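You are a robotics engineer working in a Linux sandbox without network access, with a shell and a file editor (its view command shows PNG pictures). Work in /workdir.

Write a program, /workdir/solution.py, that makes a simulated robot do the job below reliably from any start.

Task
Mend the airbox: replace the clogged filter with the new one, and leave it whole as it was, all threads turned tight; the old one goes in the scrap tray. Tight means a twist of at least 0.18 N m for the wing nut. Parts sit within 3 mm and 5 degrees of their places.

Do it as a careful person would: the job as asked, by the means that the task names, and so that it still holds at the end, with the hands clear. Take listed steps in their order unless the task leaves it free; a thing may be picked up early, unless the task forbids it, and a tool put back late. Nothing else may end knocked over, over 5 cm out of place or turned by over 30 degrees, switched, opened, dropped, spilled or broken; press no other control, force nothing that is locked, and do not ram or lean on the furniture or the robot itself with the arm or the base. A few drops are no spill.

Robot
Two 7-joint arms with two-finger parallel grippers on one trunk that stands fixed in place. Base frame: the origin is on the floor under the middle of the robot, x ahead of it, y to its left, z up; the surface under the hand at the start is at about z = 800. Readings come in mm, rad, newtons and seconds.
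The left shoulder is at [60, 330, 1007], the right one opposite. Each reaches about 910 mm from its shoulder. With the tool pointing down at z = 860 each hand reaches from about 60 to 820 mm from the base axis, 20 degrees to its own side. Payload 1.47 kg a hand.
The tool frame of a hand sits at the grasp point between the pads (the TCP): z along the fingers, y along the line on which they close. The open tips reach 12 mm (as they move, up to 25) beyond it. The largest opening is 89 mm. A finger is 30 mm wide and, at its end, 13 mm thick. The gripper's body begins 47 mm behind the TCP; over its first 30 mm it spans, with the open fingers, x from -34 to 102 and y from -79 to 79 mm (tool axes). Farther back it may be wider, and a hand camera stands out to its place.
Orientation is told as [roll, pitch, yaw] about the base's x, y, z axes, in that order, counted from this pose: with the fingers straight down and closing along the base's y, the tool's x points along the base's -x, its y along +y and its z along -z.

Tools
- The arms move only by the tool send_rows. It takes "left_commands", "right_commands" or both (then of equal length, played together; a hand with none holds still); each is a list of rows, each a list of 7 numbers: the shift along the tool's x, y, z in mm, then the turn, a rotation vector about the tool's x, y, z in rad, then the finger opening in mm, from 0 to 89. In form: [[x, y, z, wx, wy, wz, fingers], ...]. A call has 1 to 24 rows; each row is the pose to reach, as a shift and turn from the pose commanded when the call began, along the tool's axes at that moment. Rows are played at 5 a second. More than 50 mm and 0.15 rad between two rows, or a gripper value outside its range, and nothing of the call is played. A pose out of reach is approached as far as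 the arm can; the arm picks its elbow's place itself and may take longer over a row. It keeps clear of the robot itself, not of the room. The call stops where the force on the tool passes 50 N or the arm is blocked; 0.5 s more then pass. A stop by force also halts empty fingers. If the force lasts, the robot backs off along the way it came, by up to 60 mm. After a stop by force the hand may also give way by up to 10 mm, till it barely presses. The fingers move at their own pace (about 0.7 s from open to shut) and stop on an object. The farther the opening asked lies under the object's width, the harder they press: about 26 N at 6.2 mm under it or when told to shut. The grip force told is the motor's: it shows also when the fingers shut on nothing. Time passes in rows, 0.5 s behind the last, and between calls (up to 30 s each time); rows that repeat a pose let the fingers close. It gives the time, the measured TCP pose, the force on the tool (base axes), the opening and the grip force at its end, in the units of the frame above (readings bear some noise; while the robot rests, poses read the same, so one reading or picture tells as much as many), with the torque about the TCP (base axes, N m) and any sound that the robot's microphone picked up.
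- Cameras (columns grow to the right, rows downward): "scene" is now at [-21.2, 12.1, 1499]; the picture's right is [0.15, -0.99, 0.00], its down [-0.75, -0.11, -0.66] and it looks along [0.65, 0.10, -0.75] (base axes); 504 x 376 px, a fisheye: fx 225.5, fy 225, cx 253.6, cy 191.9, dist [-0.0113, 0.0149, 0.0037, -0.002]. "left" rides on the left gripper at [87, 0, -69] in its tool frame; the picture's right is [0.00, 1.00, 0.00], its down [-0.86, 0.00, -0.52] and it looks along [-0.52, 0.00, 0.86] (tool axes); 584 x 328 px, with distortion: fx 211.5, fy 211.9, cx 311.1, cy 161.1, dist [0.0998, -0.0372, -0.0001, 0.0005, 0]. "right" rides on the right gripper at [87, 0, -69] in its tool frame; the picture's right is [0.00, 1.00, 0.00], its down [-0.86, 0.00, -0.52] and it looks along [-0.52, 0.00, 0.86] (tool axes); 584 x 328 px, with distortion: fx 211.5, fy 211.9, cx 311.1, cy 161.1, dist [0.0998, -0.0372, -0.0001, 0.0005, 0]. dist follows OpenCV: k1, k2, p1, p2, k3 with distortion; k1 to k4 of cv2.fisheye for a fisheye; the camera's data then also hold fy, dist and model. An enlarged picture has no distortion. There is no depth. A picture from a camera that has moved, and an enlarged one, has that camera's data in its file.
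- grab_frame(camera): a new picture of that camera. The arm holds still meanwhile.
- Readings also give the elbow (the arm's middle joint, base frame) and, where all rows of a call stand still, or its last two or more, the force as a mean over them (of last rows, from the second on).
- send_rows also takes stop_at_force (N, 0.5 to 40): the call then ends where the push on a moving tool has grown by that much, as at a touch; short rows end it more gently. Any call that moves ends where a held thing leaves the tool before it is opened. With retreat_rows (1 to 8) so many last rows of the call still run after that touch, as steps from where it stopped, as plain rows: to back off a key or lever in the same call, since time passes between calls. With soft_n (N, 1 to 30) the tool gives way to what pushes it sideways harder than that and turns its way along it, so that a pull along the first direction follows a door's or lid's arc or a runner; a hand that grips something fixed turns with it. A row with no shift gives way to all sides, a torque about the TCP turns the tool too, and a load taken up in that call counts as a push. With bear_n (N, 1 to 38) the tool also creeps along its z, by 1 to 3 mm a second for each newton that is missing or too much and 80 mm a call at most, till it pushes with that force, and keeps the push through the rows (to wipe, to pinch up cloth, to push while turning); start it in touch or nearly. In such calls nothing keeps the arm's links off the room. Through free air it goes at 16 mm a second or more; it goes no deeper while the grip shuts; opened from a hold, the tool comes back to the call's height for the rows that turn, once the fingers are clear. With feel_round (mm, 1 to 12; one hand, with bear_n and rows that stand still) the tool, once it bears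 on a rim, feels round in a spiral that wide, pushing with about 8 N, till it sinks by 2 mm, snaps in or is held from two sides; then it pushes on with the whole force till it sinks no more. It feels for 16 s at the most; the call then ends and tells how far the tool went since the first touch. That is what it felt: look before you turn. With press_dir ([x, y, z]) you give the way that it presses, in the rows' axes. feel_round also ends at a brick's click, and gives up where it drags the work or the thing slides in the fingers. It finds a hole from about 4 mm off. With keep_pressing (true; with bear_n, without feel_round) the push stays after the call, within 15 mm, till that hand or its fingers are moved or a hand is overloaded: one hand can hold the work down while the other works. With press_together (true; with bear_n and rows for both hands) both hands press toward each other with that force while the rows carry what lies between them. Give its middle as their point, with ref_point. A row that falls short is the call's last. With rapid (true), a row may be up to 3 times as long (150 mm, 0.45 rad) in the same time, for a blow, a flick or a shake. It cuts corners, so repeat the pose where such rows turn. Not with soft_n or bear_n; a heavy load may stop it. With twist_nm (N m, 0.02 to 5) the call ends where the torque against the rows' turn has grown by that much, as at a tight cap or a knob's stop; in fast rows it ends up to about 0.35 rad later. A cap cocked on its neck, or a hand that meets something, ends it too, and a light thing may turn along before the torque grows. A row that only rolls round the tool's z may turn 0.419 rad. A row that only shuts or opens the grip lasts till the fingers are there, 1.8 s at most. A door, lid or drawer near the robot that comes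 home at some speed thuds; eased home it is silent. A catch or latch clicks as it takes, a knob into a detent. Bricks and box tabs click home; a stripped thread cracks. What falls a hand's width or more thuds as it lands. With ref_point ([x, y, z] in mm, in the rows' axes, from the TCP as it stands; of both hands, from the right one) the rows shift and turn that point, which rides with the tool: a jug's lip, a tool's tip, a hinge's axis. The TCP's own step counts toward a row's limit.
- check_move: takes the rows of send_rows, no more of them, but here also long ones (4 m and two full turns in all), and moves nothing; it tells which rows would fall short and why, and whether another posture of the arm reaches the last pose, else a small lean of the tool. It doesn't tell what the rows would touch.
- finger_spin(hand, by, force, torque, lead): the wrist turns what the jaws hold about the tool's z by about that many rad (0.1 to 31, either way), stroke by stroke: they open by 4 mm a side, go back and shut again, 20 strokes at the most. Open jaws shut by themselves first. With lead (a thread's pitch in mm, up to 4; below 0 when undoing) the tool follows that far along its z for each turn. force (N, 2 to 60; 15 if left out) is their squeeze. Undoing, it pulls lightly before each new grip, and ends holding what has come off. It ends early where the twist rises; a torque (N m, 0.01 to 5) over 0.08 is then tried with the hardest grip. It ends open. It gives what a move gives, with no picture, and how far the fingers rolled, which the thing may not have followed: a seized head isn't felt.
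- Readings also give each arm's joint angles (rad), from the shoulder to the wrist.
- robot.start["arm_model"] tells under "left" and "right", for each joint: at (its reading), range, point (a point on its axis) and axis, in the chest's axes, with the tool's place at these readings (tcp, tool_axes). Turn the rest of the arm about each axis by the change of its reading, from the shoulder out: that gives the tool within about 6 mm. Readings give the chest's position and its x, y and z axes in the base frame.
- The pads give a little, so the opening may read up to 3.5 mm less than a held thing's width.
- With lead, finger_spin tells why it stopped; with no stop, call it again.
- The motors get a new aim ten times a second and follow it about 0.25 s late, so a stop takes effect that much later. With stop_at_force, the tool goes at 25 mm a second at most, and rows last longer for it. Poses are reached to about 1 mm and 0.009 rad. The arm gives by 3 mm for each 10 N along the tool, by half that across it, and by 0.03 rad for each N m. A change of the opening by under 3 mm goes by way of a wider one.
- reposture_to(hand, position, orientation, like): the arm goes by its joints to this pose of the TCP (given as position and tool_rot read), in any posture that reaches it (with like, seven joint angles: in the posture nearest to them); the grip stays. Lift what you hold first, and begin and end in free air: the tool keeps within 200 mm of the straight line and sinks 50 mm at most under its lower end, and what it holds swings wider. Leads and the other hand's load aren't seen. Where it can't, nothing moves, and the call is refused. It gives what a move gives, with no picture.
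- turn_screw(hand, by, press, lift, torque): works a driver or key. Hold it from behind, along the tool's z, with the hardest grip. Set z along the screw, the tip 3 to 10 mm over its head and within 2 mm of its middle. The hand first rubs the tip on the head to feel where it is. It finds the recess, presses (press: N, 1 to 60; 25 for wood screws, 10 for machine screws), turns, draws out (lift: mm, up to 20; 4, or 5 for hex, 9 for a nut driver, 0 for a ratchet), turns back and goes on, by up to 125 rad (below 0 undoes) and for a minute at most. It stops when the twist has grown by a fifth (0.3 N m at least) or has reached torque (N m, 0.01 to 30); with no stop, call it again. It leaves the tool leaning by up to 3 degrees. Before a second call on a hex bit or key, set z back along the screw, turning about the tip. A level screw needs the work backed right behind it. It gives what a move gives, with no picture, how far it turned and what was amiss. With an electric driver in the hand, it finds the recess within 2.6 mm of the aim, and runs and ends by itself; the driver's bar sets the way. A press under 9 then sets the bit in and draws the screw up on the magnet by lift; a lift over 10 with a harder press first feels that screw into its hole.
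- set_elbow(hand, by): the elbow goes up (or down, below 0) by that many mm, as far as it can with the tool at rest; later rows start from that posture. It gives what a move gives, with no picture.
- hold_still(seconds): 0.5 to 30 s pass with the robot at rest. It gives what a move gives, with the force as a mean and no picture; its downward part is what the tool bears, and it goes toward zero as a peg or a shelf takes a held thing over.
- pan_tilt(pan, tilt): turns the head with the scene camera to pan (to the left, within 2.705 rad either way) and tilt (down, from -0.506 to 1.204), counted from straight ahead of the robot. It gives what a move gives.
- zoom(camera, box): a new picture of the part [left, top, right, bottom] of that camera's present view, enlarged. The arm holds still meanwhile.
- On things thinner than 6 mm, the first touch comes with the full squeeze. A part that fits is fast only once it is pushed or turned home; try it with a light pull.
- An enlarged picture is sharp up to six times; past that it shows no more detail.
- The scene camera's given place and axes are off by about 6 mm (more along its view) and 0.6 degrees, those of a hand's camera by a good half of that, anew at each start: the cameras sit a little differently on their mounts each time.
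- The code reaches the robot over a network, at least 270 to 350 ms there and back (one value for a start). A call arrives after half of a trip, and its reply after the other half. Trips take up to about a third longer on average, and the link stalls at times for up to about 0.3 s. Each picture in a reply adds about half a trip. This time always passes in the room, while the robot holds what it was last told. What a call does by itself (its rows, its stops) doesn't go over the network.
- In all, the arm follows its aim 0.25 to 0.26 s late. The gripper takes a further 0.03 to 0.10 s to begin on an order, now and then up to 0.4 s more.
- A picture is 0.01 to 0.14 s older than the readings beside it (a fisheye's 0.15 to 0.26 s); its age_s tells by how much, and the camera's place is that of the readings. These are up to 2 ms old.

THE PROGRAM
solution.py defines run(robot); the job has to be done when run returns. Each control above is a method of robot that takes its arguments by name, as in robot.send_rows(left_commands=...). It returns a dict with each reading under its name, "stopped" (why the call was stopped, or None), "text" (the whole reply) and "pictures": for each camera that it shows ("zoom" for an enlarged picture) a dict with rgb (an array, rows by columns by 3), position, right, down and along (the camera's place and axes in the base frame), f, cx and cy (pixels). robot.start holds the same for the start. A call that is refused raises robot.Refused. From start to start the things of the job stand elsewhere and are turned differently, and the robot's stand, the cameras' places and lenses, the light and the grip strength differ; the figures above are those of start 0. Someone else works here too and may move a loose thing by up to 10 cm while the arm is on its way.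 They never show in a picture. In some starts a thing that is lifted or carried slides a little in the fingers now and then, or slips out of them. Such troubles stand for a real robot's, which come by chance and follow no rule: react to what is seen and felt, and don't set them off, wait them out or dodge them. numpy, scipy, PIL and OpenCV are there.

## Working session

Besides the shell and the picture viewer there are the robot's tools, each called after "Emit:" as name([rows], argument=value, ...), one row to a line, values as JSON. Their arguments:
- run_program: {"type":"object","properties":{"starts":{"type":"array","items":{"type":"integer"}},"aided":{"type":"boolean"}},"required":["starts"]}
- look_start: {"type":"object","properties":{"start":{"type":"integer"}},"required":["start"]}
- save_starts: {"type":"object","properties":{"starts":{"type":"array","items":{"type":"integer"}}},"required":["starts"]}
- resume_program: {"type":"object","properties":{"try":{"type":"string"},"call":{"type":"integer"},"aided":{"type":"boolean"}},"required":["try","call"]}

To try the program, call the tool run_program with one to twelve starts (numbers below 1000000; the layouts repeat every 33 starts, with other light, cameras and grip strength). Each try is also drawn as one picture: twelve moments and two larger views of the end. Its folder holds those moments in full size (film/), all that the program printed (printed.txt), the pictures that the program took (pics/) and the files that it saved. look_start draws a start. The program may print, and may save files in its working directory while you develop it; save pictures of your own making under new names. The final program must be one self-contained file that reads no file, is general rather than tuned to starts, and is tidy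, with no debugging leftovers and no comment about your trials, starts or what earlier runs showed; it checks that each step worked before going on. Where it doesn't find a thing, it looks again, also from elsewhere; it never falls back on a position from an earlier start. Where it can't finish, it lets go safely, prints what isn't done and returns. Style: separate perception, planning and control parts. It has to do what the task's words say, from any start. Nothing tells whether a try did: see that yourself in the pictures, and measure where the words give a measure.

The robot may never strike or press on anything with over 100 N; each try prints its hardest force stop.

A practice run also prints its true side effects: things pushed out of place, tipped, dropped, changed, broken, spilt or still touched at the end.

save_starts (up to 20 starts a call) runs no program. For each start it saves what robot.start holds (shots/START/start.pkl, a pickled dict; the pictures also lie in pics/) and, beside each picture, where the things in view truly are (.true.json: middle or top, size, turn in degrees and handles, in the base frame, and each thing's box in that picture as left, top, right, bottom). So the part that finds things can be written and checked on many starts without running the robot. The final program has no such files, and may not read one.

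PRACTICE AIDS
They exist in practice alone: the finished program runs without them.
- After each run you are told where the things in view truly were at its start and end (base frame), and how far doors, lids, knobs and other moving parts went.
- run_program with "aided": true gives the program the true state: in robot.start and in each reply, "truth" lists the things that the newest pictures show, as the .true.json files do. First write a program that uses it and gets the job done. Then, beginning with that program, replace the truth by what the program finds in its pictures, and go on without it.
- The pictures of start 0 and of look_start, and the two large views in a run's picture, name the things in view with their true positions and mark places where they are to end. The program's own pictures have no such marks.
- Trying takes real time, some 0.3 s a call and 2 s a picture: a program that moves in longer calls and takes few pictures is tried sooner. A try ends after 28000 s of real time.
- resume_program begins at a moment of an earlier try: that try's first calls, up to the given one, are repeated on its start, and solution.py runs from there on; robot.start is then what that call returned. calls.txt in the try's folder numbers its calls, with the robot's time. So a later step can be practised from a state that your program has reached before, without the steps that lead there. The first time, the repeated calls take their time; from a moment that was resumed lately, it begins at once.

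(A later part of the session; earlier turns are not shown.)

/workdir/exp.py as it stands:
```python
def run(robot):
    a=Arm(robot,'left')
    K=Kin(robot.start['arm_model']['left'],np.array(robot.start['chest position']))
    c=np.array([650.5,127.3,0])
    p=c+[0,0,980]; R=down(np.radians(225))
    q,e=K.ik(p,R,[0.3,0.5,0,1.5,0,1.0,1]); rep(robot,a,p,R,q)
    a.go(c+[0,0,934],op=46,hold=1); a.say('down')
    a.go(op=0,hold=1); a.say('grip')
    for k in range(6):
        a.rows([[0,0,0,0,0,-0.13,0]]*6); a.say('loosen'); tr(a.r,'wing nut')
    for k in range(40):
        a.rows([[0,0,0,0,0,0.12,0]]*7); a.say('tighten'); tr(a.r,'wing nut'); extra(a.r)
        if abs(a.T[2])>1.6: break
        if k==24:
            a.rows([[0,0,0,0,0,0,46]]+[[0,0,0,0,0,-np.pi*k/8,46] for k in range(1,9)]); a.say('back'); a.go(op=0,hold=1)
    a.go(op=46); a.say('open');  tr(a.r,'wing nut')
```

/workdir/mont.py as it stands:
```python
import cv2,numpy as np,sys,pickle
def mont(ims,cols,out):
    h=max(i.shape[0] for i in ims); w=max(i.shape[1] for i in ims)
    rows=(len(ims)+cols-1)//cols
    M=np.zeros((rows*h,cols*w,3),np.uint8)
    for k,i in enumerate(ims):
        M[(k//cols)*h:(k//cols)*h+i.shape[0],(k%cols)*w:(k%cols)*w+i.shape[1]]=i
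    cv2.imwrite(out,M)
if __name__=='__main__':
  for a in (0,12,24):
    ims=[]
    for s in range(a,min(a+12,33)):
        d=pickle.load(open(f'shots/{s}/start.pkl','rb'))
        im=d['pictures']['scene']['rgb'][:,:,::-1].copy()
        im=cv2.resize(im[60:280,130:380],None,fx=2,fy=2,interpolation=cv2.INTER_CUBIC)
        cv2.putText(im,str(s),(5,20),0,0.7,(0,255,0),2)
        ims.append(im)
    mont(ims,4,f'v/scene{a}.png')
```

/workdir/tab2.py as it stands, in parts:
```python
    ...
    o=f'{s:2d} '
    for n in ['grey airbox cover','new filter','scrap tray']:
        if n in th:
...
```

View /workdir/v/a.png

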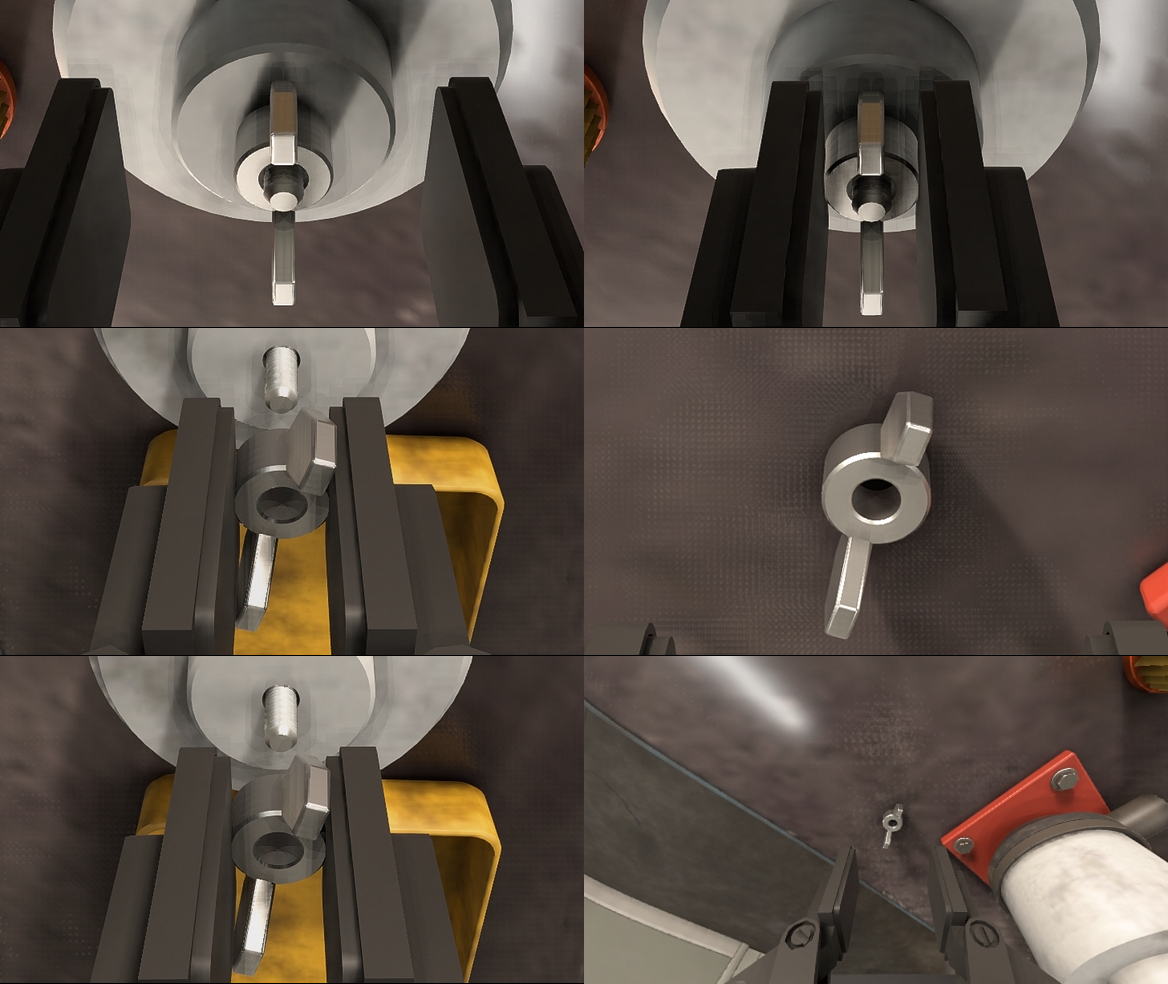

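```bash
cd /workdir && python3 -c "
import cv2,pickle
from mont import mont
ims=[]
for s in [1,4,6,12,16,22]:
    d=pickle.load(open(f'shots/{s}/start.pkl','rb'))
    for c in ['left','right','scene']:
        im=d['pictures'][c]['rgb'][:,:,::-1].copy()
        if c=='scene': im=im[24:352]
        cv2.putText(im,f'{s} {c}',(5,20),0,0.7,(0,255,0),2); ims.append(im)
mont(ims,3,'v/a.png')"
```

```text
(no output)
```

View /workdir/v/a.png

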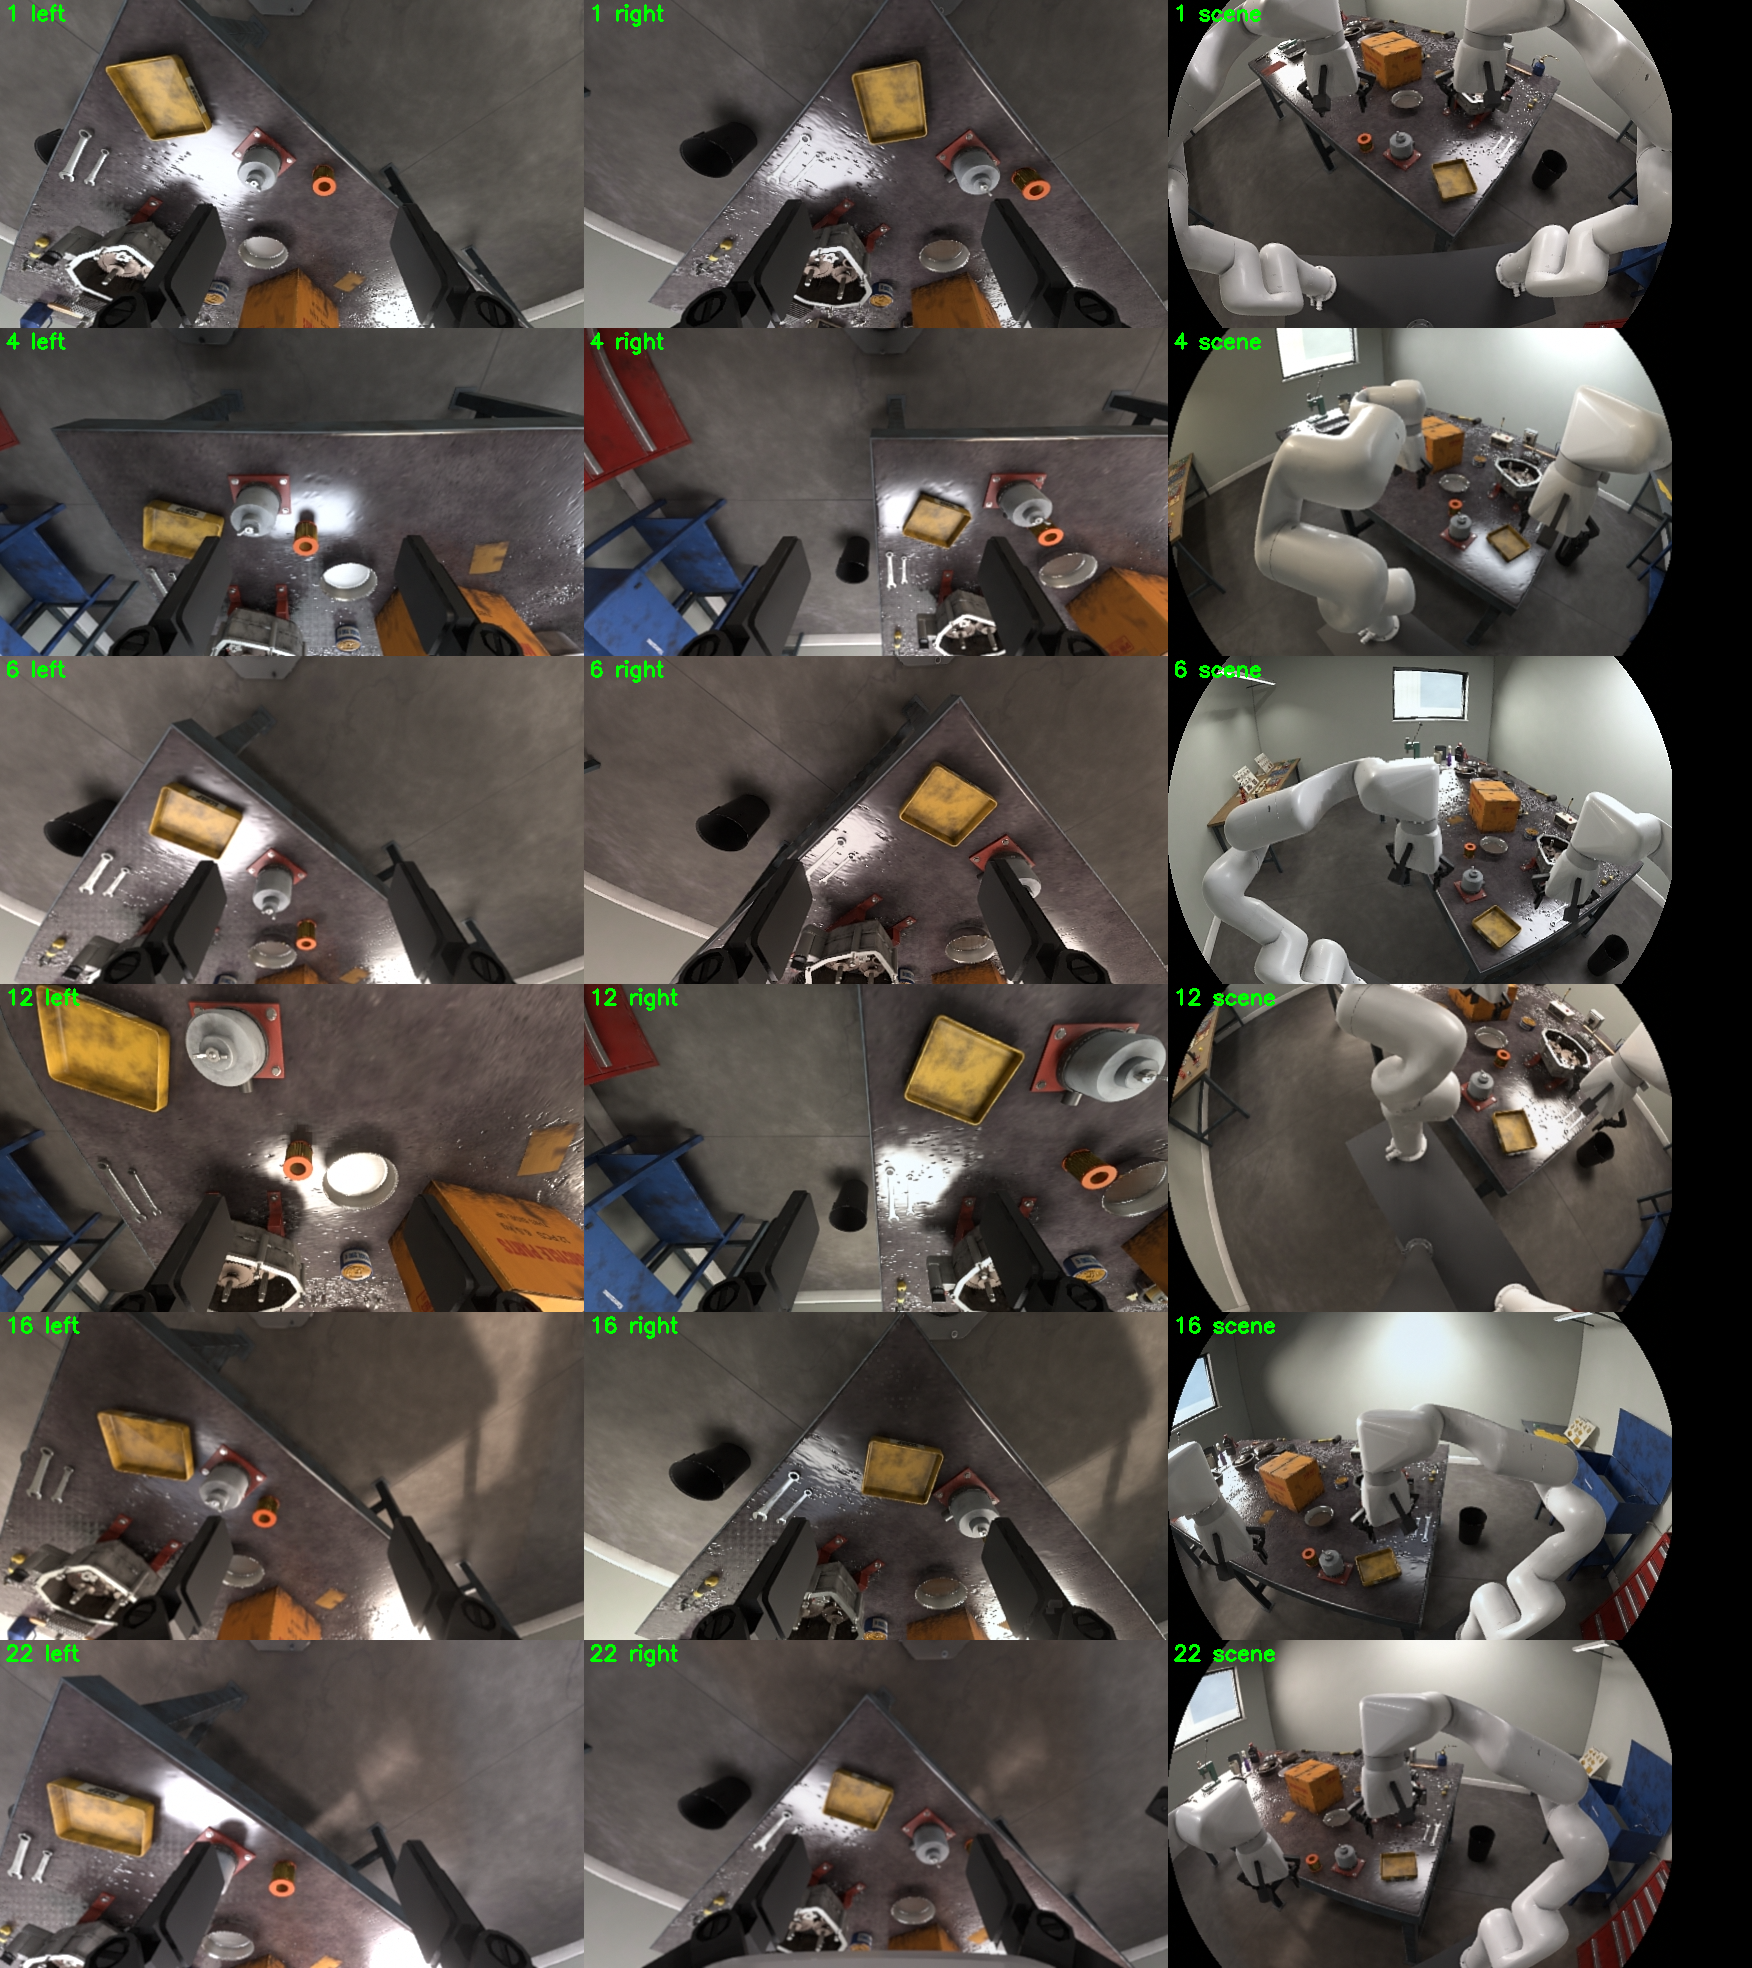

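```bash
cd /workdir && python3 -c "
import cv2,glob
from mont import mont
fs=['004_start0/a0','004_start0/a2','004_start0/a4','004_start0/f0','004_start0/f1','012_start0/c0','012_start0/c1','012_start0/r0','013_start0/b0','013_start0/b1','013_start0/o0','013_start0/o1','013_start0/u0','013_start0/u1','009_start0/z05']
ims=[]
for f in fs:
    im=cv2.imread('runs/'+f+'.png'); cv2.putText(im,f,(5,20),0,0.6,(0,255,0),2); ims.append(im)
mont(ims,3,'v/a.png')"
```

```text
(no output)
```

View /workdir/v/a.png

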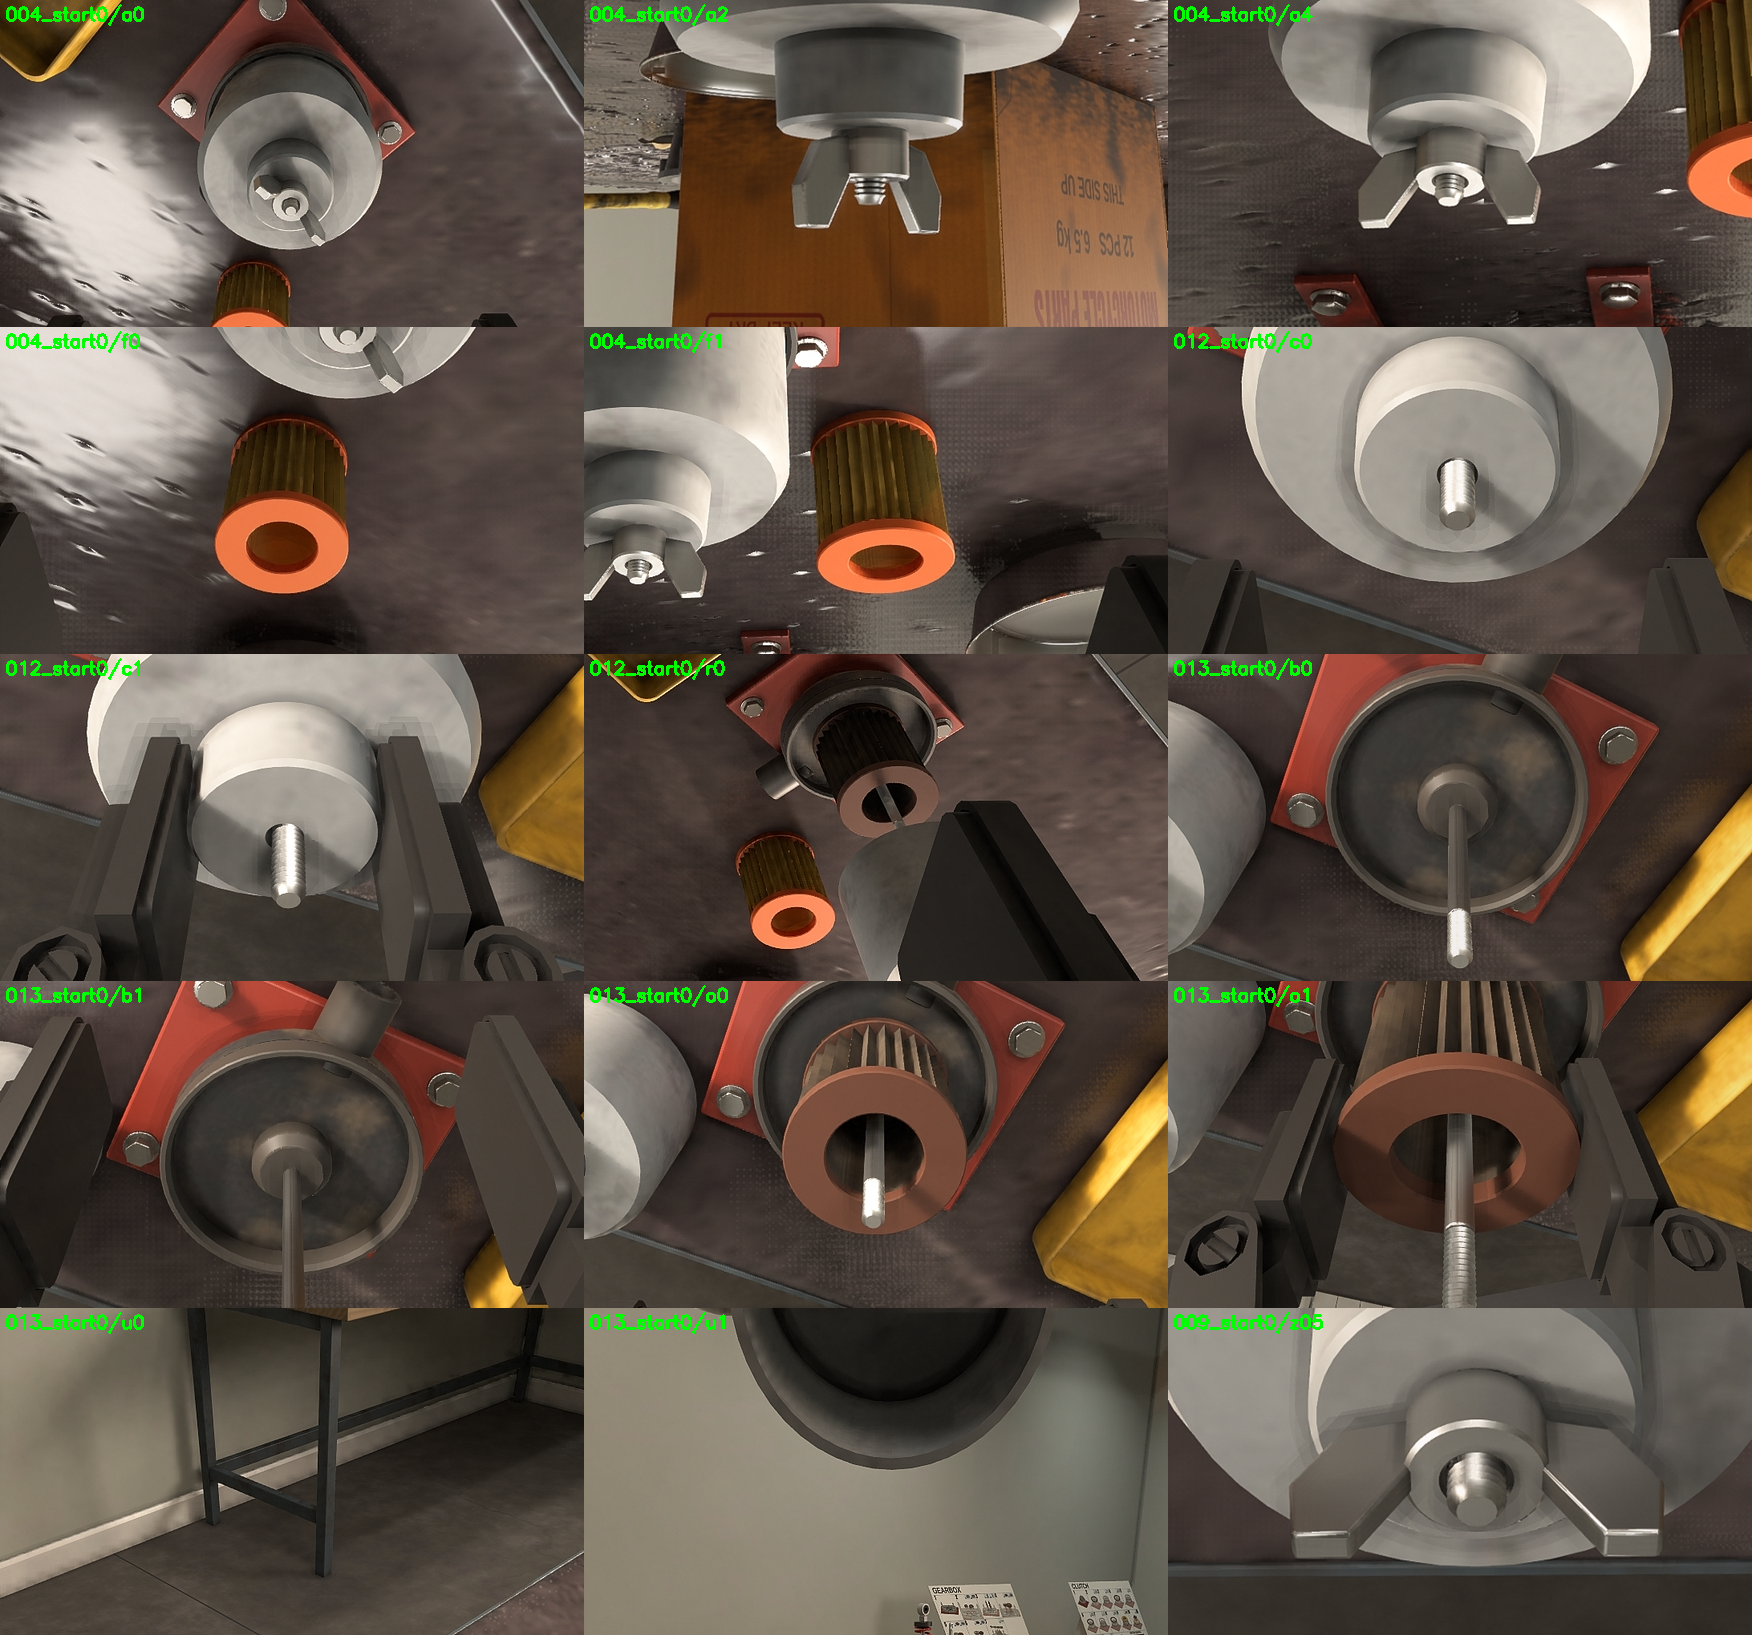

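```bash
cd /workdir && python3 -c "
import pickle,numpy as np
np.set_printoptions(precision=4,suppress=True,linewidth=200)
for f in ['016_start0/n3','016_start0/n3_full','004_start0/s0','004_start0/s0_full']:
    p=pickle.load(open('runs/'+f+'.pkl','rb'))
    print(f,{k:(v.shape if k=='rgb' else v) for k,v in p.items()})
d=pickle.load(open('shots/5/start.pkl','rb'))
print({k:v for k,v in d.items() if k not in('pictures','text')})
print(pickle.load(open('arm_model.pkl','rb'))['left'])
"; python3 -c "import cv2,scipy,numpy,sys;print(cv2.__version__,scipy.__version__,numpy.__version__,sys.version)"; sed -n '/^def run/,$p' runs/013_start0/solution.py; ls runs/013_start0/pics | head -20; ls -la pics | head
```

```text
016_start0/n3 {'position': array([766.4, 243.1, 945.4]), 'right': array([ 0.0019, -1.    , -0.0018]), 'down': array([-0.8566, -0.0025,  0.5158]), 'along': array([-0.5158,  0.0006, -0.8566]), 'f': 1159.3, 'cx': 305.9, 'cy': 137.0, 'age_s': 0.034, 'rgb': (327, 584, 3)}
016_start0/n3_full {'position': array([766.3, 243.2, 945.6]), 'right': array([ 0.002 , -1.    , -0.0019]), 'down': array([-0.8568, -0.0027,  0.5155]), 'along': array([-0.5155,  0.0006, -0.8568]), 'f': 211.5, 'cx': 311.1, 'cy': 161.1, 'fy': 211.9, 'dist': array([ 0.0998, -0.0372, -0.0001,  0.0005,  0.    ]), 'model': 'radial', 'age_s': 0.018, 'rgb': (328, 584, 3)}
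004_start0/s0 {'position': array([ -21.2,   12.1, 1499. ]), 'right': array([ 0.1485, -0.9889,  0.    ]), 'down': array([-0.7462, -0.1121, -0.6562]), 'along': array([ 0.6489,  0.0974, -0.7546]), 'f': 1374.3, 'cx': 275.0, 'cy': 422.3, 'age_s': 0.198, 'rgb': (504, 504, 3)}
004_start0/s0_full {'position': array([ -21.2,   12.1, 1499. ]), 'right': array([ 0.1485, -0.9889,  0.    ]), 'down': array([-0.7462, -0.1121, -0.6562]), 'along': array([ 0.6489,  0.0974, -0.7546]), 'f': 225.5, 'cx': 253.6, 'cy': 191.9, 'fy': 225.0, 'dist': array([-0.0113,  0.0149,  0.0037, -0.002 ]), 'model': 'fisheye', 'age_s': 0.181, 'rgb': (376, 504, 3)}
{'stopped': None, 'time_s': 0.0, 'left_position': [295.2, 446.5, 1199.9], 'left_tool_rot': [0.0, 0.0, 0.001], 'left_wrist_force': [0.9, -0.1, 0.4], 'left_torque': [0.02, -0.01, -0.03], 'left_opening': 88.7, 'left_grip_force': 0.2, 'left_joint angles': [-0.817, -0.621, 0.194, 1.892, 0.117, 1.861, 2.517], 'left_elbow': [-19.8, 228.3, 1272.5], 'right_position': [315.4, 54.6, 1155.3], 'right_tool_rot': [0.001, 0.0, 0.001], 'right_wrist_force': [0.6, -0.4, -0.6], 'right_torque': [0.0, -0.01, -0.01], 'right_opening': 88.6, 'right_grip_force': 0.0, 'right_joint angles': [0.909, -0.007, 0.075, 1.504, 0.0, 1.644, -2.157], 'right_elbow': [86.7, -287.8, 1301.0], 'chest position': [0.1, 0.4, 1006.9], 'chest axes': [[1.0, 0.0, 0.0], [0.0, 1.0, 0.0], [0.0, 0.0, 1.0]], 'head pan, tilt': [0.503, 0.923]}
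{'at': [1.5331, -0.76044, -0.85277, 1.91951, -0.55571, 1.75022, -2.41117], 'range': [[-3.05433, 3.05433], [-2.02458, 2.05949], [-3.05433, 3.05433], [-0.05236, 3.15905], [-3.05433, 3.05433], [-1.65806, 3.10669], [-3.05433, 3.05433]], 'point': [[60.0, 330.0, 0.0], [60.0, 330.0, 0.0], [52.4, 531.8, 212.3], [92.8, 508.3, 236.1], [362.4, 321.8, 362.1], [362.4, 321.8, 362.1], [419.0, 271.1, 265.1]], 'axis': [[0.0, 0.0, -1.0], [0.9993, 0.0377, 0.0], [0.026, -0.6888, -0.7245], [0.6369, 0.57, -0.5191], [-0.733, 0.6563, -0.1786], [0.6671, 0.745, 0.0], [-0.0001, 0.0001, 1.0]], 'slides': [False, False, False, False, False, False, False], 'tcp': [419.0, 271.1, 115.3], 'tool_axes': [[-1.0, -0.0002, -0.0001], [-0.0002, 1.0, -0.0001], [0.0001, -0.0001, -1.0]]}
4.12.0 1.16.1 2.3.5 3.13.15 (main, Aug  5 2026, 12:25:43) [GCC 15.3.0]
def run(robot):
    a=Arm(robot,'left'); a.open=25; b=Arm(robot,'right')
    c=np.array([650.5,127.3,917]); a.cp=np.array([650.5,127.3,1030]); a.cR=down(np.radians(160))
    Rk=a.cR.copy()
    b.go([400,-220,1150])
    a.go([560,200,1130])
    R=Rot.from_euler('x',-1.2).as_matrix()@Rk
    a.go([560,160,1150],R); a.say('tilted'); tr(a.r,'grey airbox cover')
    Rb=Rot.from_euler('x',1.3).as_matrix()@down(-np.pi/2)
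    try:
        rep(robot,b,[560,-120,1010],Rb)
    except robot.Refused as e: print(e)
    X=a.p+a.R[:,2]*40
    zoom_at(robot,'right',X,50,'u0')
    try:
        b.go([560,-120,980],Rot.from_euler('x',1.7).as_matrix()@down(-np.pi/2)); b.say('b'); extra(b.r)
        zoom_at(robot,'right',X,40,'u1')
    except robot.Refused as e: print(e)
    b.go([500,-250,1100])
    a.go([600,200,1030],Rk)
    spot=np.array([680,245.])
    a.go([*spot,1000]); a.go([*spot,900]); a.go([*spot,870],stop_at_force=3,step=3); a.say('touch'); tr(a.r,'grey airbox cover')
    a.go(op=60,hold=1); a.go(a.cp+[0,0,100],op=80);  tr(a.r,'grey airbox cover')
    a.go([c[0],c[1],980]); zoom_at(robot,'left',c-[0,0,40],60,'o0')
    a.go([c[0],c[1],890]); a.say('at old'); a.go(op=45,hold=1); a.say('grip')
    zoom_at(robot,'left',c-[0,0,30],80,'o1')
    for k in range(3):
        a.go(a.cp+[0,0,5],hold=2); a.say('lift'); tr(a.r,'clogged filter')
    a.go(a.cp+[0,0,100]);  tr(a.r,'clogged filter')
    a.go([528,-10,1000]); a.go([528,-10,875]); a.go([528,-10,850],stop_at_force=3,step=3); a.say('touch'); tr(a.r,'clogged filter')
    a.go(op=80,hold=1); a.go(a.cp+[0,0,130]);  tr(a.r,'clogged filter')
    a.go([c[0],c[1],960]); zoom_at(robot,'left',c-[0,0,70],60,'b0')
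    a.go([c[0]+60,c[1]-20,900],down(np.radians(160),0.3)); a.say('side'); extra(a.r); zoom_at(robot,'left',c-[0,0,70],70,'b1')
    zoom_at(robot,'scene',c-[0,0,70],25,'s0')
    a.go([c[0],c[1],980],Rk)
089_right.json
089_right.png
090_zoom.json
090_zoom.png
092_right.json
092_right.png
093_zoom.json
093_zoom.png
104_left.json
104_left.png
105_zoom.json
105_zoom.png
108_left.json
108_left.png
109_zoom.json
109_zoom.png
122_left.json
122_left.png
123_zoom.json
123_zoom.png
total 8
drwxr-xr-x 2 agent agent 4096 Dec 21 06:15 .
drwxr-xr-x 7 agent agent 4096 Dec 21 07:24 ..
```

```bash
mkdir -p /workdir/src && cd /workdir/src && cat > a_geom.py <<'EOF'
"""Mend the airbox: nut off, cover off, change the filter, cover on, nut tight.

The parts of this file, in order: geometry, shapes, perception, planning, control.
Lengths are in mm, angles in rad. A pose is a 4 x 4 matrix in the robot's base frame.
"""
import itertools
from dataclasses import dataclass

import cv2
import numpy as np
from scipy.ndimage import map_coordinates, maximum_filter
from scipy.optimize import least_squares
from scipy.spatial.transform import Rotation

# ================================================================ geometry

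UP = np.array([0.0, 0.0, 1.0])
FINGERS_DOWN = np.diag([-1.0, 1.0, -1.0])


def pose(position=(0, 0, 0), rotation=np.eye(3)):
    matrix = np.eye(4)
    matrix[:3, :3], matrix[:3, 3] = rotation, position
    return matrix


def turn(vector):
    return Rotation.from_rotvec(np.asarray(vector, float)).as_matrix()


def upright(position, yaw=0.0):
    return pose(position, turn(yaw * UP))


def shifted(frame, shift):
    return pose(shift) @ frame


def raised(frame, height):
    return shifted(frame, height * UP)


def at_height(frame, z):
    return raised(frame, z - frame[2, 3])


def inverse(frame):
    return pose(-frame[:3, :3].T @ frame[:3, 3], frame[:3, :3].T)


def carry(frame, points):
    return np.asarray(points, float) @ frame[:3, :3].T + frame[:3, 3]


def turn_between(start, end):
    """The rotation vector from one pose to another, in the first one's axes."""
    return Rotation.from_matrix(start[:3, :3].T @ end[:3, :3]).as_rotvec()


def yaw_of(frame):
    return np.arctan2(frame[1, 0], frame[0, 0])


def tilt_of(frame):
    return np.arccos(np.clip(frame[2, 2], -1, 1))


def apart(first, second):
    """The level distance between two poses."""
    return np.linalg.norm(first[:2, 3] - second[:2, 3])


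def wrap(angle, period=2 * np.pi):
    return (angle + period / 2) % period - period / 2


def heading(angle):
    return np.stack([np.cos(angle), np.sin(angle), np.zeros_like(angle)], -1)


def unit(vectors):
    return vectors / (np.linalg.norm(vectors, axis=-1, keepdims=True) + 1e-9)


EOF
cat > b_shapes.py <<'EOF'
# ================================================================ shapes

class Solid:
    """An outline in the x-z plane, turned about z or, with a half width, drawn out along y."""

    CELL = 0.25

    def __init__(self, outline, half_width=None, colour=None, frame=np.eye(4), step=3.0):
        self.outline = np.array(outline, float)
        self.half_width, self.colour, self.frame, self.step = half_width, colour, frame, step
        self.corner = self.outline.min(0) - 1
        cells = np.round((self.outline - self.corner) / self.CELL).astype(np.int32)
        self.section = cv2.fillPoly(np.zeros(cells.max(0)[::-1] + 5, np.uint8), [cells], 1)
        self.sides = list(zip(self.outline, np.roll(self.outline, -1, 0)))

    def holds(self, points):
        x, y, z = np.moveaxis(carry(inverse(self.frame), points), -1, 0)
        across = np.hypot(x, y) if self.half_width is None else x
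        column = np.clip((across - self.corner[0]) / self.CELL + 0.5, 0, self.section.shape[1] - 1)
        row = np.clip((z - self.corner[1]) / self.CELL + 0.5, 0, self.section.shape[0] - 1)
        inside = self.section[row.astype(int), column.astype(int)] > 0
        return inside if self.half_width is None else inside & (abs(y) < self.half_width)

    def _line(self, start, end):
        start, end = np.array(start), np.array(end)
        count = int(np.linalg.norm(end - start) / self.step)
        share = (np.arange(count)[:, None] + 0.5) / max(count, 1)
        return start + share * (end - start), np.tile(unit(end - start), (count, 1))

    def _ring(self, radius, z):
        angles = np.linspace(0, 2 * np.pi, max(12, int(2 * np.pi * radius / self.step)), endpoint=False)
        return radius * heading(angles) + z * UP, heading(angles + np.pi / 2)

    def edges(self, eye):
        """Points and directions of the creases, and of the contour as seen from the eye."""
        eye = carry(inverse(self.frame), eye)
        lines = []
        for (x0, z0), (x1, z1) in self.sides:
            if self.half_width is not None:
                w = self.half_width
                lines += [self._line((x0, y, z0), (x1, y, z1)) for y in (-w, w)]
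                lines.append(self._line((x0, -w, z0), (x0, w, z0)))
            elif x0 > 0:
                lines.append(self._ring(x0, z0))
                if x0 == x1 and z1 > z0 and np.hypot(*eye[:2]) > x0:
                    spread = np.arccos(x0 / np.hypot(*eye[:2]))
                    for side in x0 * heading(np.arctan2(eye[1], eye[0]) + np.array([-spread, spread])):
                        lines.append(self._line(side + z0 * UP, side + z1 * UP))
        points, directions = map(np.concatenate, zip(*lines))
        return carry(self.frame, points), directions @ self.frame[:3, :3].T

    def skin(self):
        """Points spread evenly over the faces."""
        points = []
        for (x0, z0), (x1, z1) in self.sides:
            for x, _, z in self._line((x0, 0, z0), (x1, 0, z1))[0][1::2]:
                if self.half_width is not None:
                    points.append(self._line((x, -self.half_width, z), (x, self.half_width, z))[0][1::2])
                elif x > 0:
                    points.append(self._ring(x, z)[0][::2])
        return carry(self.frame, np.concatenate(points + [np.zeros((0, 3))]))


def block(x, y, z, frame=np.eye(4), **options):
    """A box between two bounds along each axis."""
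    outline = [(x[0], z[0]), (x[1], z[0]), (x[1], z[1]), (x[0], z[1])]
    return Solid(outline, (y[1] - y[0]) / 2, frame=frame @ pose((0, np.mean(y), 0)), **options)


def tube(radius, bore, low, high, **options):
    return Solid([(bore, low), (radius, low), (radius, high), (bore, high)], **options)


@dataclass(eq=False)
class Part:
    """A thing of the job. Its frame lies in the middle of its foot, with z up."""
    name: str
    solids: list
    radius: float
    height: float
    period: float = 0.0         # the turn about z after which it looks the same; 0 when round

    def holds(self, points):
        return np.any([solid.holds(points) for solid in self.solids], 0)


def filter_solids(cap, pleats):
    return [tube(28, 15, 0, 4, colour=cap), tube(28, 15, 54, 58, colour=cap), tube(26.5, 16, 4, 54, colour=pleats)]


WING = [(7, 1), (13, 1), (18.5, 10), (18.5, 18), (13.5, 18), (7, 9)]
HALF_TURN = upright((0, 0, 0), np.pi)

NUT = Part("wing nut", [tube(7.5, 3.8, 0, 9, colour="grey", step=1.2),
                        Solid(WING, 1.5, step=1.2), Solid(WING, 1.5, frame=HALF_TURN, step=1.2)], 19, 18, np.pi)
COVER = Part("cover", [Solid([(39, 0), (42, 0), (42, 58), (39, 61), (18.5, 61), (18.5, 75.5), (17, 77), (3.75, 77),
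                              (3.75, 57), (39, 57)], colour="grey")], 42, 77)
NEW_FILTER = Part("new filter", filter_solids("red", "yellow"), 28, 58)
OLD_FILTER = Part("clogged filter", filter_solids("red", None), 28, 58)
STUD = Part("stud", [Solid([(0, 40), (3, 40), (3, 121), (2, 122), (0, 122)], step=1.2)], 3, 122)
BASE = Part("airbox", [block((-55, 55), (-50, 50), (0, 8), colour="red", step=4),
                       Solid([(0, 8), (47, 8), (47, 36), (44, 36), (44, 30), (0, 30)], step=4)], 74, 36, np.pi)
TRAY = Part("scrap tray", [block((-69, 69), (-59, 59), (0, 4), colour="yellow", step=8)]
            + [block(x, y, (0, 30), frame, colour="yellow", step=8) for frame in (np.eye(4), HALF_TURN)
               for x, y in (((70, 75), (-60, 60)), ((-70, 70), (60, 65)))], 99, 30, np.pi)


def finger_tip(opening):
    """How far the finger tips reach beyond the TCP: they swing on links."""
    return np.sqrt(55 ** 2 - (opening / 2 - 9) ** 2) - 30


def fingers(opening):
    """What of the gripper hides things from its camera, in the tool's frame."""
    tip, side = finger_tip(opening), opening / 2
    pieces = (((-16, 16), (side, side + 9), (tip - 45, tip + 1)), ((-17, 17), (side + 3, side + 24), (-60, tip - 14)))
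    return Part("fingers", [block(*piece, frame) for piece in pieces for frame in (np.eye(4), HALF_TURN)], 70, 0)


EOF
cat > c_percept.py <<'EOF'
# ================================================================ perception

def ramp(value, zero, one):
    return np.clip((value - zero) / (one - zero), 0, 1)


def sample(image, pixels):
    """The nearest pixel's value; the image's border stands for all that lies outside it."""
    columns = np.clip(pixels[..., 0] + 0.5, 0, image.shape[1] - 1).astype(int)
    rows = np.clip(pixels[..., 1] + 0.5, 0, image.shape[0] - 1).astype(int)
    return image[rows, columns]


def framed(image):
    image[[0, -1]] = image[:, [0, -1]] = 0
    return image


class View:
    """A picture with its camera. `hiding` lists (part, pose) of what stands in the way."""

    def __init__(self, picture, frame=None, hiding=()):
        self.picture, self.hiding = picture, list(hiding)
        self.frame = self.given_frame(picture) if frame is None else frame
        self.size = np.array(picture["rgb"].shape[1::-1])
        self.focal = np.array([picture["f"], picture.get("fy", picture["f"])])
        self.centre = np.array([picture["cx"], picture["cy"]])
        self._edges, self._colours = {}, {}

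    @staticmethod
    def given_frame(picture):
        axes = np.column_stack([picture[name] for name in ("right", "down", "along")])
        return pose(picture["position"], Rotation.from_matrix(axes).as_matrix())

    @property
    def eye(self):
        return self.frame[:3, 3]

    def project(self, points):
        local = carry(inverse(self.frame), points)
        off_axis = np.linalg.norm(local[..., :2], axis=-1, keepdims=True) + 1e-9
        angle = np.arctan2(off_axis, local[..., 2:])
        model, k = self.picture.get("model"), self.picture.get("dist")
        if model == "fisheye":
            radius = angle * np.polyval([*k[::-1], 1], np.minimum(angle, 1.5) ** 2)
        else:
            radius = np.tan(np.minimum(angle, 1.5))
            if model is not None:
                radius = radius * np.polyval([k[4], k[1], k[0], 1], np.minimum(radius, 1.6) ** 2)
        return local[..., :2] / off_axis * radius * self.focal + self.centre

    def contains(self, pixels, margin=2):
        return np.all((pixels >= margin) & (pixels <= self.size - 1 - margin), -1)

    def pixels_per_mm(self, point):
        steps = self.project(point + np.eye(3)) - self.project(point)
        return np.sqrt(np.prod(np.linalg.svd(steps, compute_uv=False)))

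    def edge_field(self, blur=0.0):
        """Edges as complex numbers: the angle is twice that of the gradient, the size is 0 to 1."""
        blur = round(blur * 2) / 2
        if blur not in self._edges:
            if blur:
                sharp = self.edge_field()
                parts = cv2.GaussianBlur(np.dstack([sharp.real, sharp.imag]), (0, 0), blur)
                field = (parts[..., 0] + 1j * parts[..., 1]) * np.hypot(1, blur / 1.5)
                field /= np.maximum(abs(field), 1)
            else:
                image = cv2.GaussianBlur(np.sqrt(self.picture["rgb"].astype(np.float32) + 8), (0, 0), 0.8)
                gradient = cv2.Scharr(image, -1, 1, 0) / 32 + 1j * cv2.Scharr(image, -1, 0, 1) / 32
                energy = np.mean(abs(gradient) ** 2, -1)
                field = np.mean(gradient ** 2, -1) / (energy + 4 * np.median(energy) + 0.01)
            self._edges[blur] = framed(field.astype(np.complex64))
        return self._edges[blur]

    def colour(self, name):
        """How well each pixel fits a colour's name, from -1 to 1."""
        if not self._colours:
            image = cv2.GaussianBlur(self.picture["rgb"].astype(np.float32) / 255, (0, 0), 0.7)
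            hue, strength, _ = np.moveaxis(cv2.cvtColor(image, cv2.COLOR_RGB2HSV), -1, 0)
            hue = wrap(hue, 360)
            fits = {"red": ramp(hue, -20, -8) * ramp(hue, 30, 22) * ramp(strength, 0.25, 0.45),
                    "yellow": ramp(hue, 26, 34) * ramp(hue, 70, 55) * ramp(strength, 0.25, 0.45),
                    "grey": ramp(strength, 0.35, 0.18)}
            self._colours = {key: framed(2 * fit - 1) for key, fit in fits.items()}
        return self._colours[name]


SIGHT_STEPS = np.concatenate([np.arange(1.5, 20, 1.2), np.arange(20, 50, 2.5), np.arange(50, 150, 5.0)])


def in_sight(view, points, things):
    """Which points no thing, given as (part, pose), hides from the camera."""
    rays = points[:, None] + unit(view.eye - points)[:, None] * SIGHT_STEPS[:, None]
    hidden = np.zeros(len(points), bool)
    for part, frame in things:
        hidden[~hidden] = part.holds(carry(inverse(frame), rays[~hidden])).any(1)
    return ~hidden


def own_edges(view, part, frame, others=()):
    """The part's edges that nothing hides, as points and directions in its own frame."""
    eye = carry(inverse(frame), view.eye)
    points, directions = map(np.concatenate, zip(*[solid.edges(eye) for solid in part.solids]))
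    seen = in_sight(view, carry(frame, points), [(part, frame), *others])
    return points[seen], directions[seen]


def edge_normals(view, points, directions):
    along = view.project(points + directions) - view.project(points)
    return unit(along[:, ::-1] * [1, -1])


def doubled(normals):
    """Times an edge field's value, this gives how well that edge lies across the normal."""
    return ((normals[..., 0] - 1j * normals[..., 1]) ** 2).astype(np.complex64)


def match(view, part, frame, shifts=np.zeros((1, 3)), blur=0.0, others=(), most=None):
    """How well edges and colours fit the part at a pose and at shifts from it: (edges, colours)."""
    def placed(points):
        points = points[::1 + len(points) // most] if most else points
        return view.project(points[None] + shifts[:, None])

    things = [*others, *view.hiding]
    points, directions = own_edges(view, part, frame, others)
    total = max(len(points), 1)
    points, directions = carry(frame, points), directions @ frame[:3, :3].T
    seen = in_sight(view, points, view.hiding)
    points, directions = points[seen], directions[seen]
    if len(points) < 5:
        return np.zeros(len(shifts)), np.zeros(len(shifts))
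    thin = slice(None, None, 1 + len(points) // most if most else 1)
    normals = edge_normals(view, points[thin], directions[thin])
    pixels = placed(points)
    shown = np.maximum(view.contains(pixels).sum(1), 0.4 * total * len(normals) / len(points))
    edges = (sample(view.edge_field(blur), pixels) * doubled(normals)).real.sum(1) / shown
    colours = []
    for name in sorted({solid.colour for solid in part.solids} - {None}):
        skin = carry(frame, np.concatenate([solid.skin() for solid in part.solids if solid.colour == name]))
        skin = skin[in_sight(view, skin, [(part, frame), *things])] if len(skin) else skin
        if len(skin):
            pixels = placed(skin)
            shown = np.maximum(view.contains(pixels).sum(1), 0.4 * pixels.shape[1])
            colours.append(sample(view.colour(name), pixels).sum(1) / shown)
    return edges, np.mean(colours, 0) if colours else np.zeros(len(shifts))


def refine(views, group, frame, slack, others=(), reach=3.0):
    """Moves a group of (part, pose within the group) till its edges lie on those of the pictures.

    slack tells how far the pose may be off: x, y, z (mm) and the turns about them (rad).
    reach (mm) is how far from an expected edge a real one is sought at first.
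    """
    slack = np.maximum(np.asarray(slack, float), 1e-6)
    change = np.zeros(6)
    pivot = carry(frame @ group[0][1], group[0][0].height / 2 * UP)

    def moved(by):
        return pose(pivot + by[:3], turn(by[3:])) @ shifted(frame, -pivot)

    for stage, width in enumerate(np.geomspace(reach, 0.25, 6)):
        now = moved(change)
        things = [(part, now @ within) for part, within in group]
        samples = []
        for view in views:
            points, directions = [], []
            for index, (part, within) in enumerate(group):
                rest = things[:index] + things[index + 1:] + list(others) + view.hiding
                own, along = own_edges(view, part, now @ within, rest)
                points.append(carry(within, own))
                directions.append(along @ within[:3, :3].T)
            samples.append((view, np.concatenate(points), np.concatenate(directions), view.pixels_per_mm(pivot)))
        for _ in range(4):
            now = moved(change)
            normal_matrix, right_side = np.diag(slack ** -2.0), -change / slack ** 2
            for view, points, directions, scale in samples:
                points = carry(now, points)
                pixels, normals = view.project(points), edge_normals(view, points, directions @ now[:3, :3].T)
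                spread = max(width * scale, 1.0)
                offsets = np.linspace(-2.5, 2.5, 2 * int(2.5 * spread) + 5) * spread
                probes = pixels[:, None] + normals[:, None] * offsets[:, None]
                field = map_coordinates(view.edge_field(), [probes[..., 1], probes[..., 0]], order=1)
                support = np.maximum((field * doubled(normals)[:, None]).real, 0) ** 2
                support *= np.exp(-0.5 * (offsets / spread) ** 2)
                miss = support @ offsets / (support.sum(1) + 1e-6)
                weight = support.max(1) * view.contains(pixels, spread) / spread ** 2
                slope = np.stack([np.sum((view.project(points + step) - pixels) * normals, 1) for step in np.eye(3)], 1)
                slope = np.hstack([slope, np.cross(points - pivot - change[:3], slope)])
                normal_matrix += slope.T @ (slope * weight[:, None]) / 4
                right_side += slope.T @ (weight * miss) / 4
            change += 1.3 * np.linalg.solve(normal_matrix, right_side) * (slack > 1e-5) if stage < 5 \
                else np.linalg.solve(normal_matrix, right_side)
    return moved(change)


EOF
cd /workdir && cat > dev.py <<'EOF'
import pickle,glob,sys,time,os
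src=''.join(open(f).read() for f in sorted(glob.glob('/workdir/src/[a-z]_*.py')))
exec(compile(src,'src','exec'))
from mont import mont
np.set_printoptions(precision=3,suppress=True,linewidth=200)
def load(f): return pickle.load(open(f,'rb'))
def draw(view,things,scale=1,text='',cols=((0,255,0),(255,255,0),(255,0,255),(0,255,255))):
    im=cv2.resize(view.picture['rgb'][:,:,::-1].copy(),None,fx=scale,fy=scale,interpolation=cv2.INTER_CUBIC)
    for i,(p,f) in enumerate(things):
        pts,_=own_edges(view,p,f,things[:i]+things[i+1:]+view.hiding)
        for u in (view.project(carry(f,pts))+0.5)*scale-0.5:
            if abs(u).max()<1e4: cv2.circle(im,(int(round(u[0]*8)),int(round(u[1]*8))),5,cols[i%len(cols)],-1,cv2.LINE_AA,3)
    cv2.putText(im,text,(5,18),0,0.55,(0,255,0),1)
    return im
def ps(T): return np.r_[T[:3,3].round(2),np.degrees(yaw_of(T)).round(1),np.degrees(tilt_of(T)).round(1)]
EOF
cat > t1.py <<'EOF'
from dev import *
B=upright((650.5,127.3,800),np.radians(-135))
G=[(COVER,pose((0,0,31))),(NUT,pose((0,0,108))),(BASE,np.eye(4)),(STUD,np.eye(4))]
ims=[]
for f,g,F in [('004_start0/a0',G,B),('004_start0/a2',G,B),('004_start0/a4',G,B),('009_start0/z05',G,B),('013_start0/b0',G[2:],B),('004_start0/f0',[(NEW_FILTER,np.eye(4))],upright((788,101,800)))]:
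    v=View(load('runs/'+f+'.pkl')); t=time.time()
    T=refine([v],g,F,[5,5,5,.01,.01,.05],reach=4)
    print(f,ps(T),time.time()-t,[np.round(match(v,p,T@w,others=[(a,T@b) for a,b in g if a is not p]),2).ravel() for p,w in g])
    ims.append(draw(v,[(p,T@w) for p,w in g],1.5,f))
mont(ims,2,'v/a.png')
EOF
python3 t1.py
```

```text
004_start0/a0 [ 651.52  124.76  799.18 -134.9     0.5 ] 0.3713650703430176 [array([0.69, 0.85]), array([0.66, 0.99]), array([0.63, 0.51]), array([0.26, 0.  ])]
004_start0/a2 [ 649.36  125.01  802.08 -137.1     0.1 ] 0.2795436382293701 [array([0.52, 0.8 ]), array([0.46, 0.93]), array([0., 0.]), array([0.3, 0. ])]
004_start0/a4 [ 651.23  122.73  801.15 -133.8     0.4 ] 0.40761852264404297 [array([0.46, 0.83]), array([0.5 , 0.85]), array([0., 0.]), array([0.18, 0.  ])]
009_start0/z05 [ 650.82  128.54  800.41 -134.9     0.5 ] 0.44277000427246094 [array([0.33, 0.43]), array([0.47, 1.  ]), array([0., 0.]), array([0.29, 0.  ])]
013_start0/b0 [ 650.99  129.15  800.89 -134.4     0.6 ] 0.2158799171447754 [array([0.56, 0.55]), array([0.71, 0.  ])]
004_start0/f0 [788.68  98.56 803.39   0.     0.2 ] 0.14507627487182617 [array([0.84, 0.71])]
```

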